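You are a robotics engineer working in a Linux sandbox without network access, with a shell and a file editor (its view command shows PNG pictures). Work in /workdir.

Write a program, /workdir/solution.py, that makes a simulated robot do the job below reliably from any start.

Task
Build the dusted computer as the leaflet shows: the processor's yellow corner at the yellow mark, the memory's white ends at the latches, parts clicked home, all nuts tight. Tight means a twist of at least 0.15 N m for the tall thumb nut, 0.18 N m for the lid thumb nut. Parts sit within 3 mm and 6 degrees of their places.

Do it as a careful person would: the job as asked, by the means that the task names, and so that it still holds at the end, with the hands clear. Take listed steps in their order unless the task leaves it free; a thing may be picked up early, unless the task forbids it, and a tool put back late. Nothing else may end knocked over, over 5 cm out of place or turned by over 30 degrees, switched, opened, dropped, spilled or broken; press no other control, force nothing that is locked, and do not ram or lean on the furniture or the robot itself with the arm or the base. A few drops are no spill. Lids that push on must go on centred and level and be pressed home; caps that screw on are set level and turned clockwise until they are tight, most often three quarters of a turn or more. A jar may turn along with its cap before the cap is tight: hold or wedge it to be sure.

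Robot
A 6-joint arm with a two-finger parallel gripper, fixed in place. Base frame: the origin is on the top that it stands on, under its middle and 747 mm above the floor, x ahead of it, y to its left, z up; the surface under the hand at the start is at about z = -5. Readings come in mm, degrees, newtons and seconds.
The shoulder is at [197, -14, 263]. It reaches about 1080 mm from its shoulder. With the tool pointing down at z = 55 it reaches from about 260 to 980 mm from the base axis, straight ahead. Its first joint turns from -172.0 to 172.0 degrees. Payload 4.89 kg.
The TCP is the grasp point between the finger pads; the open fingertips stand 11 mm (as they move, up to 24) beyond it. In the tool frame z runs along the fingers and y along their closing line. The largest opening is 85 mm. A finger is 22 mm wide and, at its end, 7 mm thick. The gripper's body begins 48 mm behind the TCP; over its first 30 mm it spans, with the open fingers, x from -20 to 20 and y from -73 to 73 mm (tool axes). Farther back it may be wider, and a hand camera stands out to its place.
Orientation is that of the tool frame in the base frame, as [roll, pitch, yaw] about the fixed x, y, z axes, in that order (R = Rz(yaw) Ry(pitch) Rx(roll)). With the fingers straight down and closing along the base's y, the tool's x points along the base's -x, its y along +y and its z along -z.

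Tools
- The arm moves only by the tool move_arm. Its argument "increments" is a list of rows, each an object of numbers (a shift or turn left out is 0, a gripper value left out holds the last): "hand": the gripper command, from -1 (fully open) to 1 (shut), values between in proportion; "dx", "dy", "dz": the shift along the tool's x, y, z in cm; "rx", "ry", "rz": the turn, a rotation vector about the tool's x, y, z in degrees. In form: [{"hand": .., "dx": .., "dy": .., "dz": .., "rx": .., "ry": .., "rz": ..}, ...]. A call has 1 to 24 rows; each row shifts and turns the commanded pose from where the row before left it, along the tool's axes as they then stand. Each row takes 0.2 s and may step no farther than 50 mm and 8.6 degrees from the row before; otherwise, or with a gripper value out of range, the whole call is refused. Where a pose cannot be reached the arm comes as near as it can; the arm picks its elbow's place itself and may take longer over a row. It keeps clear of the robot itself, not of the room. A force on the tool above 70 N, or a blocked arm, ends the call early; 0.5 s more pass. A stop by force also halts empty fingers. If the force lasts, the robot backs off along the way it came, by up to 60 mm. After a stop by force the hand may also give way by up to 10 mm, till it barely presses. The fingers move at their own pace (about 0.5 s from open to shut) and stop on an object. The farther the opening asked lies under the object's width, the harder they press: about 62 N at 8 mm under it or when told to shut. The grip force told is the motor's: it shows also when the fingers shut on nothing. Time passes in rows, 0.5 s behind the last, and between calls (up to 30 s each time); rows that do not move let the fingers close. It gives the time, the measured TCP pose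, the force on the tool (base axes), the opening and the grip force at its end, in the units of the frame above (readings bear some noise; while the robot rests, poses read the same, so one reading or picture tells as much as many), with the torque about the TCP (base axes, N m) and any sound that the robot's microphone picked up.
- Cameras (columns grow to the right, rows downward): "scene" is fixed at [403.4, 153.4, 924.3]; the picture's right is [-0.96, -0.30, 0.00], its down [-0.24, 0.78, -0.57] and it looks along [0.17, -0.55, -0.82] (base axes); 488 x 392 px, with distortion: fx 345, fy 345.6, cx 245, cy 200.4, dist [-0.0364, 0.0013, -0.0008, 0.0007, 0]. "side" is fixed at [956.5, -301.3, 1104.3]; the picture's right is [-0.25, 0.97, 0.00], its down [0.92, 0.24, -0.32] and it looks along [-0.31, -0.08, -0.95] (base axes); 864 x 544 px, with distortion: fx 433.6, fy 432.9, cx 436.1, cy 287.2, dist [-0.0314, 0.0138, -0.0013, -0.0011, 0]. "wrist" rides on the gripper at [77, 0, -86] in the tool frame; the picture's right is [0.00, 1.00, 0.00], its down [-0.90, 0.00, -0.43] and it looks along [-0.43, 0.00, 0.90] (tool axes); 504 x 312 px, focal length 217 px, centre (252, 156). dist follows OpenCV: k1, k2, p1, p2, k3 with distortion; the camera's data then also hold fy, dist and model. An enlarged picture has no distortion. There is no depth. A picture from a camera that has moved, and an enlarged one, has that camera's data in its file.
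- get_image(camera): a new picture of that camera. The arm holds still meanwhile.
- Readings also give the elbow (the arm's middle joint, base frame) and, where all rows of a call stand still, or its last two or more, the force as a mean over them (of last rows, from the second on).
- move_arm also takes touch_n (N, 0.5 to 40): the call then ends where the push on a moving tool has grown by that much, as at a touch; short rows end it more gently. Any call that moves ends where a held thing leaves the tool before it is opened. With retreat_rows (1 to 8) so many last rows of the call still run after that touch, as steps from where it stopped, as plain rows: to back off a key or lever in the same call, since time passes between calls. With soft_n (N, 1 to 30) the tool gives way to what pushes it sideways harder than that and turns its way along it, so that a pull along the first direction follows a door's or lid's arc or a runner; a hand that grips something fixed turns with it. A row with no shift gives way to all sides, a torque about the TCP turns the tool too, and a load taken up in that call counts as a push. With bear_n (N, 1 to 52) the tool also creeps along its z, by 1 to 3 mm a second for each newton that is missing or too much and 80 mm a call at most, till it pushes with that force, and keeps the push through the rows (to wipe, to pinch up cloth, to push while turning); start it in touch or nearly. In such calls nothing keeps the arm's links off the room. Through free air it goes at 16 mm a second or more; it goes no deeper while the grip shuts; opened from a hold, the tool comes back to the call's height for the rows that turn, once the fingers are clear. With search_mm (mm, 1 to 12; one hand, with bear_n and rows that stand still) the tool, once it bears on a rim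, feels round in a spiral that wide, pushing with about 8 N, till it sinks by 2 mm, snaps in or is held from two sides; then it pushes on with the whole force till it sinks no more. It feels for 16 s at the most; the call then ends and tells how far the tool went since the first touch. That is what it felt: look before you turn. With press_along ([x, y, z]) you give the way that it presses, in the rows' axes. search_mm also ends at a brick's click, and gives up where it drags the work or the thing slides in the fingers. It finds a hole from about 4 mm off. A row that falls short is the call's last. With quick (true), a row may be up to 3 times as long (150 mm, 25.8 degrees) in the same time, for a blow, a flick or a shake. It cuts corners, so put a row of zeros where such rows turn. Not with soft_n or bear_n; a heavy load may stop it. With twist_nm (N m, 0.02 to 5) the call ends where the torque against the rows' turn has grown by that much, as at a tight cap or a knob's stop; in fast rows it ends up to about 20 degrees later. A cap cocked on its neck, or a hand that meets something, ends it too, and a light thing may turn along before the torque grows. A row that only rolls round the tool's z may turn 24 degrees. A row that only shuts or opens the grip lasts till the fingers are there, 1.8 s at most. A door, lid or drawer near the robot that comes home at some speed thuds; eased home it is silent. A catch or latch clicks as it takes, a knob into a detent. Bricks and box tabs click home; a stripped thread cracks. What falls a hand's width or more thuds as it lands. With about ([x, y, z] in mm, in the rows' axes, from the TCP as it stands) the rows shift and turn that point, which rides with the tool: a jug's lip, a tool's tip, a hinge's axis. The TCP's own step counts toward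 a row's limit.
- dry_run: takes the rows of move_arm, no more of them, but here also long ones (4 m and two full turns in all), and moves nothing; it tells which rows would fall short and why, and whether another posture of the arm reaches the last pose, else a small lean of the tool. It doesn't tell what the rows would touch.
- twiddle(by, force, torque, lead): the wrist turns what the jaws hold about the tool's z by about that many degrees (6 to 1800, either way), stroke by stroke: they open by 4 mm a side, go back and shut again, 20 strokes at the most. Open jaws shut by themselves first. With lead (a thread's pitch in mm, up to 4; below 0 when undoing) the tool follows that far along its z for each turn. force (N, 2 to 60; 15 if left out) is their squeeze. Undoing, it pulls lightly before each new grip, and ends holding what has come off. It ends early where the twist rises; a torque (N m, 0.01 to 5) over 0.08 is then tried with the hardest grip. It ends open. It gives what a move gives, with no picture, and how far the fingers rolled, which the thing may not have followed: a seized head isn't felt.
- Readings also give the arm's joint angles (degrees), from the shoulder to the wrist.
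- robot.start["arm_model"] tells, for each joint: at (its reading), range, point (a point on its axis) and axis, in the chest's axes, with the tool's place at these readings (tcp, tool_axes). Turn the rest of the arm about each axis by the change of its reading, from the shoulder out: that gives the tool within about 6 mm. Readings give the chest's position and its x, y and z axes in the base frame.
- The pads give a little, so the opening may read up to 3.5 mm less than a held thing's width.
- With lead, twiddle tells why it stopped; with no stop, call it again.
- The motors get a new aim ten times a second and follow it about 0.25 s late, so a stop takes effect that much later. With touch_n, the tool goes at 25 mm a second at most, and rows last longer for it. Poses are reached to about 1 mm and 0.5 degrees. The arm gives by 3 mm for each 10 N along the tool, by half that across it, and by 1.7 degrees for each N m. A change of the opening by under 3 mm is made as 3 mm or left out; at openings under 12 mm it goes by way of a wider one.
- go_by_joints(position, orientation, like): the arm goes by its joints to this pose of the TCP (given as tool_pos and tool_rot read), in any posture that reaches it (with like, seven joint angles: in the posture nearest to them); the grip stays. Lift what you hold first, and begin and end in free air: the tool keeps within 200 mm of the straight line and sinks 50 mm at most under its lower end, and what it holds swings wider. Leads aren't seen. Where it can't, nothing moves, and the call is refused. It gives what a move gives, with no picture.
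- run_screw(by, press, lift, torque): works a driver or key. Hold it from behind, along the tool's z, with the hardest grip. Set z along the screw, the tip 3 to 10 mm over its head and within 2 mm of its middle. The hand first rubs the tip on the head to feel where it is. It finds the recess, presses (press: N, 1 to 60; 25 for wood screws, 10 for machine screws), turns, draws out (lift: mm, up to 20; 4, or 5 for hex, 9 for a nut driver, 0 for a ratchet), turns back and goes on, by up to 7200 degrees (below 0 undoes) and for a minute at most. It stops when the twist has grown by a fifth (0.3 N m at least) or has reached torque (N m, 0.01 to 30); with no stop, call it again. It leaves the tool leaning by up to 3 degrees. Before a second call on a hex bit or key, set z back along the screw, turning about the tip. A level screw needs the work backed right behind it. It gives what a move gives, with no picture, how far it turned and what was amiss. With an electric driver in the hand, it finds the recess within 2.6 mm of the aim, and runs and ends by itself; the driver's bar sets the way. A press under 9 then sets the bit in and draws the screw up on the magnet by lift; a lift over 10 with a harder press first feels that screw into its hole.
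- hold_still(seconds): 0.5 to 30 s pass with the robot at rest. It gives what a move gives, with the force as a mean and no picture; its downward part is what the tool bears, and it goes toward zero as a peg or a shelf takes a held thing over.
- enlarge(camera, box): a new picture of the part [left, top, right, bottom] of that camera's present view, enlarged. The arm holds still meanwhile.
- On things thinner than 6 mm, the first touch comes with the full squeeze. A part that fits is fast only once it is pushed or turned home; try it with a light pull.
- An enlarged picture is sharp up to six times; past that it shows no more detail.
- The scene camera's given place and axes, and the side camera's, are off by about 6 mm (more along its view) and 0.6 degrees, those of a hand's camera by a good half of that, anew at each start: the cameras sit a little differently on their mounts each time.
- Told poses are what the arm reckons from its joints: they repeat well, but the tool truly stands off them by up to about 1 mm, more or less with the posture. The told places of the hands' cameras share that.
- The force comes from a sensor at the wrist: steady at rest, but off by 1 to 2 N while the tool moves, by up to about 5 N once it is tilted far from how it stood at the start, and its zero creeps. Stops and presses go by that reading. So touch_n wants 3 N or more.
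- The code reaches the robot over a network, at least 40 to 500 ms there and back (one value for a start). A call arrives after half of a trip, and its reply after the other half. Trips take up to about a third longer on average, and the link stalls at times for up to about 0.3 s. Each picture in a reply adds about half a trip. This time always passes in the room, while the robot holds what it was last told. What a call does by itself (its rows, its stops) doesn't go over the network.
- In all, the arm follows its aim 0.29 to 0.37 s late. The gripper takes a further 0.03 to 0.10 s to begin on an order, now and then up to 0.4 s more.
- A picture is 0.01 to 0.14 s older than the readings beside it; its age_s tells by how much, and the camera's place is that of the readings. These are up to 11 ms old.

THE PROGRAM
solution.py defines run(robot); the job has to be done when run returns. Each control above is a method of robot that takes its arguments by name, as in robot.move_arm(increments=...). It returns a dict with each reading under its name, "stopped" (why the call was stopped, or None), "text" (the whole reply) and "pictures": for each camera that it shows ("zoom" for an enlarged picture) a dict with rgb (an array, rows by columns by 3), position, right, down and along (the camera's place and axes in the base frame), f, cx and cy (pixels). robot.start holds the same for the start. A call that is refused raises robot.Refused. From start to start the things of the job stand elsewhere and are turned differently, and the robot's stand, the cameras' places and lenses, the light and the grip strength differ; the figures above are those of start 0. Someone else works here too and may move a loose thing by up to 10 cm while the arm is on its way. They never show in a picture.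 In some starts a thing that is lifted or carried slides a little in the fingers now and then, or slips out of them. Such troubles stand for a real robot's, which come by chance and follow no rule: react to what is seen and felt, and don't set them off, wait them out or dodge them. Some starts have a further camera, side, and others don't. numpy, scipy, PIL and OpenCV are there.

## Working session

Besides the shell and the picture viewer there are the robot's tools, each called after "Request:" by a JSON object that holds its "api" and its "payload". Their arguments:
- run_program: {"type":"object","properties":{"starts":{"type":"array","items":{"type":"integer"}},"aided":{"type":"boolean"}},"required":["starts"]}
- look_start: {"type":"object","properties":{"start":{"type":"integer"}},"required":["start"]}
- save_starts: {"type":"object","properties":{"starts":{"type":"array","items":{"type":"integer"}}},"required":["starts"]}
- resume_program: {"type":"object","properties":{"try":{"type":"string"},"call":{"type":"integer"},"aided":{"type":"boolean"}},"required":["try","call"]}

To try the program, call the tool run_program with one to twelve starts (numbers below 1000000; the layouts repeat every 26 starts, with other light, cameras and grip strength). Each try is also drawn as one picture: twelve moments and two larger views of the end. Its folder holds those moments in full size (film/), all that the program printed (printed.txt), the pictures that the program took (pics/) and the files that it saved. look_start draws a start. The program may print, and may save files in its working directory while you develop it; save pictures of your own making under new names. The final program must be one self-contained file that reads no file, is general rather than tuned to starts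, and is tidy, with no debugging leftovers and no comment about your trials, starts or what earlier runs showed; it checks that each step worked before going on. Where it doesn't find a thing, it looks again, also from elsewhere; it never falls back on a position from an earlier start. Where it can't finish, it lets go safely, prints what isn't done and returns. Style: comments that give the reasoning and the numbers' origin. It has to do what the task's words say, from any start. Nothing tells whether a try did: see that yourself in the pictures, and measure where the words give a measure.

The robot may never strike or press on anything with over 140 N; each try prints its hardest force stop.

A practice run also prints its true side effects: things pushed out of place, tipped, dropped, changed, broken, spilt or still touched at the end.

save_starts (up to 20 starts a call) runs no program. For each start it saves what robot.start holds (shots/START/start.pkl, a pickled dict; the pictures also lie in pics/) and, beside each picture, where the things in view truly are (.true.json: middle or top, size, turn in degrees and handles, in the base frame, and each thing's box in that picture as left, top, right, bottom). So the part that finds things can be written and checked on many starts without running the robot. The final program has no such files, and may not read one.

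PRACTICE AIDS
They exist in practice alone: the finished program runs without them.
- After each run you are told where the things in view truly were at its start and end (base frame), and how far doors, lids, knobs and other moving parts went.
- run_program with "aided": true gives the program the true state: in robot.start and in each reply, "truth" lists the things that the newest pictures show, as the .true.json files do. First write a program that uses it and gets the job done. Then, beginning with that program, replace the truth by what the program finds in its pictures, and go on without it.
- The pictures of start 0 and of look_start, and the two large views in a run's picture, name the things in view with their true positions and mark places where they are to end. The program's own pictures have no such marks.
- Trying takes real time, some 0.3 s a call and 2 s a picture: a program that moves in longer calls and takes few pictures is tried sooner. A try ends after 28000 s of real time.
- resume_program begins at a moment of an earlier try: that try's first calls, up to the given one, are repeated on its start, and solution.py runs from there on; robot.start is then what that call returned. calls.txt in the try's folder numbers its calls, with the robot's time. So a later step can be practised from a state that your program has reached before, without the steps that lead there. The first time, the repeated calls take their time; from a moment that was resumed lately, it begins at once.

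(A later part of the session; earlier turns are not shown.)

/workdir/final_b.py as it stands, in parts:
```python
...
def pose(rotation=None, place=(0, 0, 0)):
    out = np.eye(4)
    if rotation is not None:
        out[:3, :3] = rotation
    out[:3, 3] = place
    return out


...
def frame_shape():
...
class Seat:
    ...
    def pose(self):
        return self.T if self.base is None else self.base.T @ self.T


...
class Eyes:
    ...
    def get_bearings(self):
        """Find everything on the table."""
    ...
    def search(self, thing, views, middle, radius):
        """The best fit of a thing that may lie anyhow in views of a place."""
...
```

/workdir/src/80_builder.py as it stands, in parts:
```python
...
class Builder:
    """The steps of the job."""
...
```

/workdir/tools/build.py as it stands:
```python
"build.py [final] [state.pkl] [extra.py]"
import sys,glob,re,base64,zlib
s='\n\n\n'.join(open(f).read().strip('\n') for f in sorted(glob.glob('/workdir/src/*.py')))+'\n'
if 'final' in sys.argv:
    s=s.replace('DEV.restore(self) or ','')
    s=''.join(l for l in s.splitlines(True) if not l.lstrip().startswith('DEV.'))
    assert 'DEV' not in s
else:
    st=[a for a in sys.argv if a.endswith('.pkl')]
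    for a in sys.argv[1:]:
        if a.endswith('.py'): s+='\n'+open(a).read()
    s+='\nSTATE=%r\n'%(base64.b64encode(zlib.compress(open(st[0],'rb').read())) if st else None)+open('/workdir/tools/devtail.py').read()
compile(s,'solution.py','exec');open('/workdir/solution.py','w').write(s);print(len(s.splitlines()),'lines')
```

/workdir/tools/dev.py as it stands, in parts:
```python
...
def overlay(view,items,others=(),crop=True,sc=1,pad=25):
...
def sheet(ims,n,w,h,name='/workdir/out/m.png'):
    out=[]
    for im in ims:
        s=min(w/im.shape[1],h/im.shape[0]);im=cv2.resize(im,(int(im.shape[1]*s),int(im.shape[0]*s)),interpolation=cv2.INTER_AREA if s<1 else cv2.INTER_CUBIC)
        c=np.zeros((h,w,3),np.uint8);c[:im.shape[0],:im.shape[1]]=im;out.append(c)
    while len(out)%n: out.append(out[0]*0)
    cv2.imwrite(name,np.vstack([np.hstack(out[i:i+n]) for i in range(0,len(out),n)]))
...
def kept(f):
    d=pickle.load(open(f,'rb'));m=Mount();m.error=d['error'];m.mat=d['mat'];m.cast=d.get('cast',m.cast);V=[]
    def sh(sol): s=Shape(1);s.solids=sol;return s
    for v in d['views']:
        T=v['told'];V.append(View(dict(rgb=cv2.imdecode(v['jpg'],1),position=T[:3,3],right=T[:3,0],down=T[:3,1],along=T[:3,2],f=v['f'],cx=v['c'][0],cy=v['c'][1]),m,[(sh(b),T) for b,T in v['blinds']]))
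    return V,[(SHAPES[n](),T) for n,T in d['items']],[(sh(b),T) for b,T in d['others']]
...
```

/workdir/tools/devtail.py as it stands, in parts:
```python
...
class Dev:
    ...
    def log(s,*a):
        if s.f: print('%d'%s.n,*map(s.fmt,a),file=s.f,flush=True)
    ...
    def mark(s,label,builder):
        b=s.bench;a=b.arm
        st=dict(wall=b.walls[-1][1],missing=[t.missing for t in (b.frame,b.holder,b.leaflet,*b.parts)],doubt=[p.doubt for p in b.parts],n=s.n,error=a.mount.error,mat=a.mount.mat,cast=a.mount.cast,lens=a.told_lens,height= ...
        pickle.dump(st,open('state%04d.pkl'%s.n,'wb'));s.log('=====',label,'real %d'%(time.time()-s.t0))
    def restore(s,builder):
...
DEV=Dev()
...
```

Request:
{"api": "run_program", "payload": {"starts": [200,201,202,203,204,205]}}

```text
start 200: the program ran to its end; ended at 1296 s after 1095 calls; force stops 0; side effects: none; picture: runs/042_start200/film.png
truly, at the start (base frame, mm): computer frame middle [740.0, -278.0, 45.0], turned 177.0 degrees; processor middle [321.0, -389.0, 20.0], turned -175.0 degrees; heat sink middle [833.0, -94.0, 8.0], turned -80.0 degrees; window lid middle [1038.0, -333.0, 7.0], turned 172.0 degrees; tall thumb nut middle [577.0, -128.0, 3.0], turned 8.0 degrees; tall thumb nut middle [499.0, -170.0, 3.0], turned 26.0 degrees; cooling fan middle [652.0, -103.0, 0.0], turned -26.0 degrees; memory stick middle [510.0, -331.0, 13.0], turned -175.0 degrees; memory stick middle [470.0, -334.0, 13.0], turned -175.0 degrees; network card middle [375.0, -343.0, 21.0], turned 95.0 degrees; power module middle [406.0, -191.0, -2.0], turned 120.0 degrees; solid state drive middle [427.0, -339.0, 31.0], turned -175.0 degrees; lid thumb nut middle [454.0, -102.0, 0.0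], turned -115.0 degrees; lid thumb nut middle [292.0, -207.0, 0.0], turned -5.0 degrees
truly, at the end (base frame, mm): computer frame middle [739.0, -277.0, 45.0], turned 178.0 degrees; processor middle [779.0, -297.0, 16.0], turned 178.0 degrees; heat sink middle [779.0, -298.0, 33.0], turned 177.0 degrees; window lid middle [739.0, -278.0, 97.0], turned 178.0 degrees; tall thumb nut middle [777.0, -341.0, 39.0], turned 150.0 degrees; tall thumb nut middle [781.0, -253.0, 40.0], turned -28.0 degrees; cooling fan middle [779.0, -298.0, 49.0], turned -3.0 degrees; memory stick middle [721.0, -289.0, 28.0], turned 178.0 degrees; memory stick middle [695.0, -288.0, 28.0], turned 178.0 degrees; network card middle [802.0, -210.0, 36.0], turned 178.0 degrees; power module middle [721.0, -202.0, 29.0], turned 178.0 degrees; solid state drive middle [646.0, -274.0, 40.0], turned 178.0 degrees; lid thumb nut middle [616.0, -363.0, 94.0], turned -172.0 degrees; lid thumb nut middle [863.0, -192.0, 94.0], turned -87.0 degrees; leaflet middle [779.0, -579.0, 125.0], turned -175.0 degrees
Trouble with the power module: something lies where it was to be put down.
Trouble with the power module: something lies where it was to be put down.
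Trouble with the power module: the power module was not where it should be.
The computer is built.

start 201: the program ran to its end; ended at 98 s after 104 calls; force stops 0; side effects: none; picture: runs/042_start201/film.png
truly, at the start (base frame, mm): computer frame middle [748.0, -277.0, 52.0], turned -89.0 degrees; processor middle [403.0, -355.0, 27.0], turned 179.0 degrees; heat sink middle [818.0, -63.0, 15.0], turned -35.0 degrees; window lid middle [1050.0, -292.0, 14.0], turned -4.0 degrees; tall thumb nut middle [457.0, -169.0, 11.0], turned 81.0 degrees; tall thumb nut middle [529.0, -187.0, 11.0], turned -28.0 degrees; cooling fan middle [970.0, -100.0, 7.0], turned -136.0 degrees; memory stick middle [597.0, -318.0, 20.0], turned 179.0 degrees; memory stick middle [557.0, -317.0, 20.0], turned 179.0 degrees; network card middle [462.0, -316.0, 28.0], turned 89.0 degrees; power module middle [629.0, -82.0, 6.0], turned -120.0 degrees; solid state drive middle [513.0, -317.0, 38.0], turned 179.0 degrees; lid thumb nut middle [400.0, -159.0, 8.0], turned 81.0 degrees; lid thumb nut middle [381.0, -84.0, 8.0], turned -176.0 degrees
truly, at the end (base frame, mm): computer frame middle [748.0, -277.0, 52.0], turned -89.0 degrees; processor middle [403.0, -355.0, 27.0], turned 179.0 degrees; heat sink middle [818.0, -63.0, 15.0], turned -35.0 degrees; window lid middle [1050.0, -292.0, 14.0], turned -4.0 degrees; tall thumb nut middle [457.0, -169.0, 11.0], turned 81.0 degrees; tall thumb nut middle [529.0, -187.0, 11.0], turned -28.0 degrees; cooling fan middle [970.0, -100.0, 7.0], turned -136.0 degrees; memory stick middle [597.0, -318.0, 20.0], turned 179.0 degrees; memory stick middle [557.0, -317.0, 20.0], turned 179.0 degrees;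 network card middle [462.0, -316.0, 28.0], turned 89.0 degrees; power module middle [629.0, -82.0, 6.0], turned -120.0 degrees; solid state drive middle [513.0, -317.0, 38.0], turned 179.0 degrees; lid thumb nut middle [400.0, -159.0, 8.0], turned 81.0 degrees; lid thumb nut middle [381.0, -84.0, 8.0], turned -176.0 degrees; leaflet middle [871.0, -538.0, 133.0], turned -179.0 degrees; parts holder middle [493.0, -316.0, 13.0], turned 179.0 degrees
Stopped, because the views of the frame do not agree. Not done: processor, heat sink, tall nut, tall nut, fan, memory stick, memory stick, network card, power module, drive, lid, lid nut, lid nut.

start 202: the program ran to its end; ended at 1687 s after 1068 calls; force stops 0; side effects: none; picture: runs/042_start202/film.png
truly, at the start (base frame, mm): computer frame middle [722.0, -75.0, 47.0], turned 93.0 degrees; processor middle [317.0, -226.0, 22.0], turned -177.0 degrees; heat sink middle [901.0, 102.0, 10.0], turned 102.0 degrees; window lid middle [1016.0, -86.0, 9.0], turned -17.0 degrees; tall thumb nut middle [565.0, 24.0, 6.0], turned -109.0 degrees; tall thumb nut middle [526.0, -45.0, 6.0], turned 94.0 degrees; cooling fan middle [753.0, 110.0, 2.0], turned 107.0 degrees; memory stick middle [508.0, -175.0, 15.0], turned -177.0 degrees; memory stick middle [468.0, -178.0, 15.0], turned -177.0 degrees; network card middle [373.0, -183.0, 23.0], turned 93.0 degrees; power module middle [452.0, -12.0, 1.0], turned -127.0 degrees; solid state drive middle [424.0, -180.0, 33.0], turned -177.0 degrees; lid thumb nut middle [515.0, 119.0, 1.0], turned 157.0 degrees; lid thumb nut middle [512.0, 15.0, 3.0], turned -74.0 degrees; parts holder middle [404.0, -181.0, 8.0], turned -177.0 degrees; leaflet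 middle [688.0, -394.0, 128.0], turned -169.0 degrees
truly, at the end (base frame, mm): computer frame middle [721.0, -76.0, 47.0], turned 93.0 degrees; processor middle [705.0, -117.0, 18.0], turned 93.0 degrees; heat sink middle [705.0, -117.0, 36.0], turned 93.0 degrees; window lid middle [721.0, -75.0, 99.0], turned -87.0 degrees; tall thumb nut middle [661.0, -119.0, 42.0], turned -76.0 degrees; tall thumb nut middle [749.0, -114.0, 43.0], turned 54.0 degrees; cooling fan middle [705.0, -117.0, 52.0], turned 93.0 degrees; memory stick middle [708.0, -58.0, 30.0], turned 93.0 degrees; memory stick middle [707.0, -32.0, 30.0], turned 93.0 degrees; network card middle [794.0, -132.0, 38.0], turned 93.0 degrees; power module middle [795.0, -50.0, 31.0], turned 93.0 degrees; solid state drive middle [716.0, 18.0, 42.0], turned -87.0 degrees; lid thumb nut middle [818.0, -191.0, 97.0], turned 58.0 degrees; lid thumb nut middle [625.0, 39.0, 97.0], turned -95.0 degrees; leaflet middle [688.0, -394.0, 128.0], turned -169.0 degrees
Trouble with the power module: the hand met something above it.
Trouble with the power module: it does not go into its place.
Trouble with the power module: it does not go into its place.
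The computer is built.

start 203: the program ran to its end; ended at 1291 s after 1124 calls; force stops 0; side effects: none; picture: runs/042_start203/film.png
truly, at the start (base frame, mm): computer frame middle [760.0, -250.0, 45.0], turned -97.0 degrees; processor middle [375.0, -344.0, 20.0], turned -178.0 degrees; heat sink middle [1048.0, -13.0, 8.0], turned 97.0 degrees; window lid middle [1043.0, -249.0, 7.0], turned 8.0 degrees; tall thumb nut middle [604.0, -66.0, 4.0], turned -145.0 degrees; tall thumb nut middle [578.0, -135.0, 4.0], turned 98.0 degrees; cooling fan middle [940.0, -89.0, 0.0], turned 48.0 degrees; memory stick middle [568.0, -298.0, 13.0], turned -178.0 degrees; memory stick middle [528.0, -299.0, 13.0], turned -178.0 degrees; network card middle [432.0, -303.0, 21.0], turned 92.0 degrees; power module middle [520.0, -131.0, -2.0], turned -102.0 degrees; solid state drive middle [484.0, -301.0, 31.0], turned -178.0 degrees; lid thumb nut middle [517.0, -51.0, 0.0], turned 33.0 degrees; lid thumb nut middle [378.0, -82.0, 0.0], turned -85.0 degrees; parts holder middle [464.0, -301.0, 5.0], turned -178.0 degrees
truly, at the end (base frame, mm): computer frame middle [760.0, -248.0, 45.0], turned -96.0 degrees; processor middle [782.0, -210.0, 16.0], turned -96.0 degrees; heat sink middle [783.0, -210.0, 34.0], turned 84.0 degrees; window lid middle [761.0, -248.0, 97.0], turned 85.0 degrees; tall thumb nut middle [826.0, -215.0, 40.0], turned -61.0 degrees; tall thumb nut middle [739.0, -206.0, 41.0], turned 64.0 degrees; cooling fan middle [783.0, -210.0, 50.0], turned -6.0 degrees; memory stick middle [770.0, -267.0, 28.0], turned -96.0 degrees; memory stick middle [768.0, -293.0, 28.0], turned -96.0 degrees; network card middle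 [696.0, -181.0, 36.0], turned -95.0 degrees; power module middle [684.0, -263.0, 29.0], turned 84.0 degrees; solid state drive middle [751.0, -342.0, 40.0], turned -95.0 degrees; lid thumb nut middle [838.0, -376.0, 94.0], turned -26.0 degrees; lid thumb nut middle [683.0, -120.0, 94.0], turned -170.0 degrees; parts holder middle [462.0, -301.0, 5.0], turned -178.0 degrees
The computer is built.

start 204: the program ran to its end; ended at 1245 s after 1012 calls; force stops 0; side effects: none; picture: runs/042_start204/film.png
truly, at the start (base frame, mm): computer frame middle [794.0, -116.0, 47.0], turned -173.0 degrees; processor middle [411.0, -167.0, 22.0], turned -176.0 degrees; heat sink middle [944.0, 89.0, 10.0], turned 12.0 degrees; window lid middle [1091.0, -106.0, 9.0], turned 179.0 degrees; tall thumb nut middle [543.0, 18.0, 5.0], turned -5.0 degrees; tall thumb nut middle [575.0, 95.0, 5.0], turned -117.0 degrees; cooling fan middle [606.0, 12.0, 2.0], turned 6.0 degrees; memory stick middle [602.0, -114.0, 15.0], turned -176.0 degrees; memory stick middle [562.0, -116.0, 15.0], turned -176.0 degrees; network card middle [467.0, -123.0, 23.0], turned 94.0 degrees; power module middle [394.0, -324.0, 0.0], turned 110.0 degrees; solid state drive middle [518.0, -119.0, 33.0], turned -176.0 degrees; lid thumb nut middle [484.0, 80.0, 2.0], turned 140.0 degrees; lid thumb nut middle [483.0, 9.0, 2.0], turned -146.0 degrees; parts holder middle [498.0, -121.0, 7.0], turned -176.0 degrees; leaflet middle [783.0, -402.0, 127.0], turned 177.0 degrees
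truly, at the end (base frame, mm): computer frame middle [795.0, -117.0, 47.0], turned -172.0 degrees; processor middle [837.0, -130.0, 18.0], turned -172.0 degrees; heat sink middle [838.0, -130.0, 35.0], turned 8.0 degrees; window lid middle [796.0, -118.0, 99.0], turned -172.0 degrees; tall thumb nut middle [843.0, -173.0, 41.0], turned 175.0 degrees; tall thumb nut middle [831.0, -86.0, 42.0], turned -41.0 degrees; cooling fan middle [838.0, -130.0, 51.0], turned 8.0 degrees; memory stick middle [779.0, -132.0, 30.0], turned -172.0 degrees; memory stick middle [753.0, -136.0, 30.0], turned -172.0 degrees; network card middle [845.0, -40.0, 38.0], turned -172.0 degrees; power module middle [763.0, -46.0, 31.0], turned -172.0 degrees; solid state drive middle [702.0, -131.0, 42.0], turned -172.0 degrees; lid thumb nut middle [901.0, -12.0, 96.0], turned 60.0 degrees; lid thumb nut middle [689.0, -223.0, 96.0], turned 146.0 degrees; leaflet middle [783.0, -402.0, 127.0], turned 177.0 degrees
Trouble with the tall nut: it slipped out of the fingers.
Trouble with the tall nut: it slipped out of the fingers.
The computer is built.

start 205: the program ran to its end; ended at 1326 s after 1133 calls; force stops 0; side effects: none; picture: runs/042_start205/film.png
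truly, at the start (base frame, mm): computer frame middle [743.0, -176.0, 50.0], turned 90.0 degrees; processor middle [380.0, -295.0, 25.0], turned -175.0 degrees; heat sink middle [1090.0, -8.0, 13.0], turned 120.0 degrees; window lid middle [1046.0, -213.0, 12.0], turned -10.0 degrees; tall thumb nut middle [577.0, -104.0, 9.0], turned -45.0 degrees; tall thumb nut middle [512.0, -70.0, 9.0], turned 171.0 degrees; cooling fan middle [890.0, -25.0, 5.0], turned 169.0 degrees; memory stick middle [570.0, -239.0, 18.0], turned -175.0 degrees; memory stick middle [531.0, -242.0, 18.0], turned -175.0 degrees; network card middle [435.0, -250.0, 26.0], turned 95.0 degrees; power module middle [276.0, -33.0, 3.0], turned 105.0 degrees; solid state drive middle [487.0, -246.0, 36.0], turned -175.0 degrees; lid thumb nut middle [422.0, -23.0, 5.0], turned -150.0 degrees; lid thumb nut middle [386.0, -87.0, 5.0], turned 80.0 degrees; parts holder middle [467.0, -248.0, 10.0], turned -175.0 degrees; leaflet middle [678.0, -490.0, 131.0], turned 180.0 degrees
truly, at the end (base frame, mm): computer frame middle [742.0, -177.0, 50.0], turned 89.0 degrees; processor middle [724.0, -217.0, 21.0], turned 89.0 degrees; heat sink middle [723.0, -217.0, 39.0], turned 89.0 degrees; window lid middle [741.0, -176.0, 102.0], turned -91.0 degrees; tall thumb nut middle [768.0, -217.0, 46.0], turned 107.0 degrees; tall thumb nut middle [680.0, -216.0, 45.0], turned -92.0 degrees; cooling fan middle [723.0, -217.0, 55.0], turned 179.0 degrees; memory stick middle [730.0, -159.0, 33.0], turned 89.0 degrees; memory stick middle [730.0, -133.0, 33.0], turned 89.0 degrees; network card middle [811.0, -238.0, 41.0], turned 90.0 degrees; power module middle [817.0, -156.0, 34.0], turned 89.0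 degrees; solid state drive middle [743.0, -83.0, 45.0], turned -91.0 degrees; lid thumb nut middle [653.0, -56.0, 99.0], turned 160.0 degrees; lid thumb nut middle [831.0, -298.0, 99.0], turned -12.0 degrees; leaflet middle [678.0, -490.0, 131.0], turned 180.0 degrees; parts holder middle [465.0, -248.0, 10.0], turned -175.0 degrees
The computer is built.
```

```bash
cd /workdir; cat > exp/bearings.py <<'E'
def _only(self):
    DEV.restore(self);self.eyes.get_bearings();DEV.mark('done',self)
Builder.build=_only
Builder.leave=lambda self:None
E
python3 tools/build.py exp/bearings.py
```

```text
2555 lines
```

Request:
{"api": "run_program", "payload": {"starts": [201], "aided": true}}

```text
start 201: the program ran to its end; ended at 92 s after 103 calls; force stops 0; side effects: none; picture: runs/043_start201/film.png
truly, at the start (base frame, mm): computer frame middle [748.0, -277.0, 52.0], turned -89.0 degrees; processor middle [403.0, -355.0, 27.0], turned 179.0 degrees; heat sink middle [818.0, -63.0, 15.0], turned -35.0 degrees; window lid middle [1050.0, -292.0, 14.0], turned -4.0 degrees; tall thumb nut middle [457.0, -169.0, 11.0], turned 81.0 degrees; tall thumb nut middle [529.0, -187.0, 11.0], turned -28.0 degrees; cooling fan middle [970.0, -100.0, 7.0], turned -136.0 degrees; memory stick middle [597.0, -318.0, 20.0], turned 179.0 degrees; memory stick middle [557.0, -317.0, 20.0], turned 179.0 degrees; network card middle [462.0, -316.0, 28.0], turned 89.0 degrees; power module middle [629.0, -82.0, 6.0], turned -120.0 degrees; solid state drive middle [513.0, -317.0, 38.0], turned 179.0 degrees; lid thumb nut middle [400.0, -159.0, 8.0], turned 81.0 degrees; lid thumb nut middle [381.0, -84.0, 8.0], turned -176.0 degrees
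truly, at the end (base frame, mm): computer frame middle [748.0, -277.0, 52.0], turned -89.0 degrees; processor middle [403.0, -355.0, 27.0], turned 179.0 degrees; heat sink middle [818.0, -63.0, 15.0], turned -35.0 degrees; window lid middle [1050.0, -292.0, 14.0], turned -4.0 degrees; tall thumb nut middle [457.0, -169.0, 11.0], turned 81.0 degrees; tall thumb nut middle [529.0, -187.0, 11.0], turned -28.0 degrees; cooling fan middle [970.0, -100.0, 7.0], turned -136.0 degrees; memory stick middle [597.0, -318.0, 20.0], turned 179.0 degrees; memory stick middle [557.0, -317.0, 20.0], turned 179.0 degrees; network card middle [462.0, -316.0, 28.0], turned 89.0 degrees; power module middle [629.0, -82.0, 6.0], turned -120.0 degrees; solid state drive middle [513.0, -317.0, 38.0], turned 179.0 degrees; lid thumb nut middle [400.0, -159.0, 8.0], turned 81.0 degrees; lid thumb nut middle [381.0, -84.0, 8.0], turned -176.0 degrees; leaflet middle [871.0, -538.0, 133.0], turned -179.0 degrees; parts holder middle [493.0, -316.0, 13.0], turned 179.0 degrees
Stopped, because the views of the frame do not agree. Not done: processor, heat sink, tall nut, tall nut, fan, memory stick, memory stick, network card, power module, drive, lid, lid nut, lid nut.
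```

```bash
cd /workdir && grep -v "  \. " runs/043_start201/log.txt | cut -c1-200; echo; grep -h "calib frame" runs/0[34]*/log.txt | sed 's/.*sup/sup/; s/merit 0.00//' | cut -c1-110 | sort | head -50; cat > /tmp/t.py <<'E'
exec(open('/workdir/tools/st.py').read())
import re
V=kept(glob.glob('runs/043_start201/v*calib.pkl')[0])[0]
def P(s):
    a,b=s.split('|');return pose(Rotation.from_euler('xyz',np.array(b.split(),float),degrees=True).as_matrix(),np.array(a.split(),float))
T=P(re.search(r'calib frame <(.*?)>',open('runs/043_start201/log.txt').read())[1])
sheet([overlay(v,[(frame_shape(),T)]) for v in V[:6]],3,520,430)
E
python3 /tmp/t.py
```

```text
6 hints [[0.59 [751.37 -267.92]] [0.48 [759.35 -290.58]] [0.77 [753.16 -286.87]]]
17 find frame <740.9 -283.7 -5.4|-0.5 0.3 -88.9> sup 0.88 1789 merit 0.79 err [-6.65 -6.93 -5.40]
62 find holder <486.0 -321.9 -5.4|0.0 -0.0 178.9> sup 0.93 416 merit 0.93 err [-7.03 -5.86 -5.86]
62 find leaflet <863.3 -544.7 -5.4|0.0 -0.0 -179.5> sup 0.77 232 merit 0.77 
103 calib frame <746.9 -278.4 -0.4|0.1 0.1 -89.9> sup 0.58 12639 merit 0.00 err [-1.17 -1.40 -0.38] 7 [1.83 -5.97 -4.69 0.04 0.06 0.98]
103 end real 102.30

sup 0.58 12639  err [-1.17 -1.40 -0.38] 7 [1.83 -5.97 -4.69 0.04 0.06 0.98]
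sup 0.82 12705  err [-0.96 0.82 -0.52] 7 [0.69 -0.46 0.16 0.28 -0.01 0.21]
sup 0.84 12498  err [-0.04 -0.21 -0.19] 7 [1.11 2.30 -2.13 -0.12 -0.13 0.16]
sup 0.84 12578  err [1.05 -0.74 -0.00] 7 [3.41 -0.59 6.82 0.03 -0.00 -0.12]
sup 0.84 12719  err [-0.91 0.88 -0.73] 7 [0.70 -0.79 0.42 0.23 0.00 0.18]
sup 0.86 12586  err [-0.02 0.02 0.09] 7 [0.10 1.42 -4.37 -0.24 0.26 -0.11]
sup 0.87 12512  err [-0.48 -0.14 -0.11] 7 [-2.47 -1.07 0.15 -0.31 -0.09 0.07]
sup 0.88 12278  err [0.01 -0.21 0.11] 7 [0.02 3.40 -3.68 -0.09 -0.34 -0.38]
sup 0.88 12316  err [-0.54 0.09 0.34] 7 [4.68 -1.80 3.25 -0.10 0.26 -0.36]
sup 0.88 12436  err [-1.39 0.40 -0.50] 7 [-3.09 -2.69 -0.04 -0.26 0.12 0.05]
sup 0.88 12449  err [-1.54 -0.75 0.21] 7 [-1.84 -2.58 1.34 -0.08 0.29 -0.10]
sup 0.88 12452  err [0.25 0.42 -0.29] 7 [2.81 -1.23 -2.12 -0.20 0.39 -0.20]
sup 0.88 12631  err [0.52 0.50 -0.90] 7 [-1.67 -3.55 -0.38 -0.09 0.09 0.13]
sup 0.89 12375  err [-0.69 0.46 -0.16] 7 [1.37 -1.18 6.07 0.17 0.06 -0.55]
sup 0.89 12479  err [0.93 0.63 -0.16] 7 [1.45 -1.70 0.05 -0.27 -0.31 0.44]
sup 0.89 12493  err [0.42 -0.39 0.52] 7 [4.61 1.99 -4.22 -0.02 0.13 -0.09]
sup 0.89 12518  err [0.03 -0.47 -0.19] 7 [4.16 0.04 -2.83 -0.05 0.13 -0.06]
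sup 0.89 12531  err [-0.46 -0.56 0.09] 7 [3.98 -1.11 -2.24 -0.09 -0.27 0.02]
sup 0.89 12574  err [0.09 0.05 -0.45] 7 [-2.11 -3.56 6.95 -0.27 -0.31 0.36]
sup 0.89 12601  err [-0.65 0.27 -0.29] 7 [-2.96 -4.99 4.60 -0.02 -0.05 -0.56]
sup 0.90 12420  err [-0.95 -0.93 0.76] 7 [4.67 0.25 -4.00 -0.32 0.08 0.08]
sup 0.90 12479  err [0.02 0.26 0.37] 7 [1.97 -0.71 -0.24 0.23 0.10 0.15]
sup 0.90 12498  err [0.18 -0.12 -0.23] 7 [1.40 -1.23 0.47 -0.31 -0.12 0.18]
sup 0.90 12539  err [-0.57 -0.44 0.13] 7 [1.29 -4.08 7.99 -0.05 -0.07 0.35]
sup 0.90 12586  err [-0.67 0.25 -0.15] 7 [-2.89 -5.07 4.43 -0.03 -0.10 -0.35]
sup 0.90 12594  err [-0.48 -0.16 0.58] 7 [2.60 -1.67 0.25 0.42 0.00 -0.56]
sup 0.91 12381  err [1.03 -0.23 0.61] 7 [0.79 -0.84 6.88 -0.06 0.41 -0.36]
sup 0.91 12410  err [0.06 -0.31 -0.00] 7 [1.39 2.60 3.60 0.04 -0.08 0.37]
sup 0.91 12424  err [-0.26 0.84 -0.44] 7 [-0.65 1.66 0.20 0.21 -0.71 0.21]
sup 0.91 12433  err [0.99 -0.21 0.53] 7 [0.92 -1.10 6.89 -0.08 0.36 -0.19]
sup 0.91 12434  err [-0.29 0.33 0.14] 7 [0.12 -0.30 -2.43 -0.21 -0.10 0.03]
sup 0.91 12513  err [-0.04 -0.01 0.86] 7 [1.87 -1.85 4.74 0.24 -0.12 0.52]
sup 0.91 12581  err [-0.02 -0.04 0.42] 7 [0.79 -2.59 1.00 -0.08 -0.25 -0.17]
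sup 0.91 12604  err [0.20 0.11 -0.10] 7 [2.77 -3.60 -2.99 0.04 -0.03 0.50]
sup 0.91 12607  err [0.07 0.52 -0.19] 7 [0.07 0.59 -6.78 -0.03 -0.02 -0.65]
sup 0.91 12607  err [0.10 0.69 -0.22] 7 [0.16 0.59 -6.83 -0.02 -0.03 -0.66]
sup 0.91 12621  err [-0.23 0.04 -0.06] 7 [2.13 0.48 4.89 0.32 -0.21 -0.17]
sup 0.92 12335  err [0.35 -0.53 0.31] 7 [-2.77 -1.26 4.27 -0.11 -0.25 -0.26]
sup 0.92 12338  err [0.32 -0.52 0.28] 7 [-2.84 -1.21 4.28 -0.11 -0.23 -0.25]
sup 0.92 12389  err [0.41 0.18 0.77] 7 [2.24 -0.51 -1.00 -0.06 -0.08 -0.20]
```

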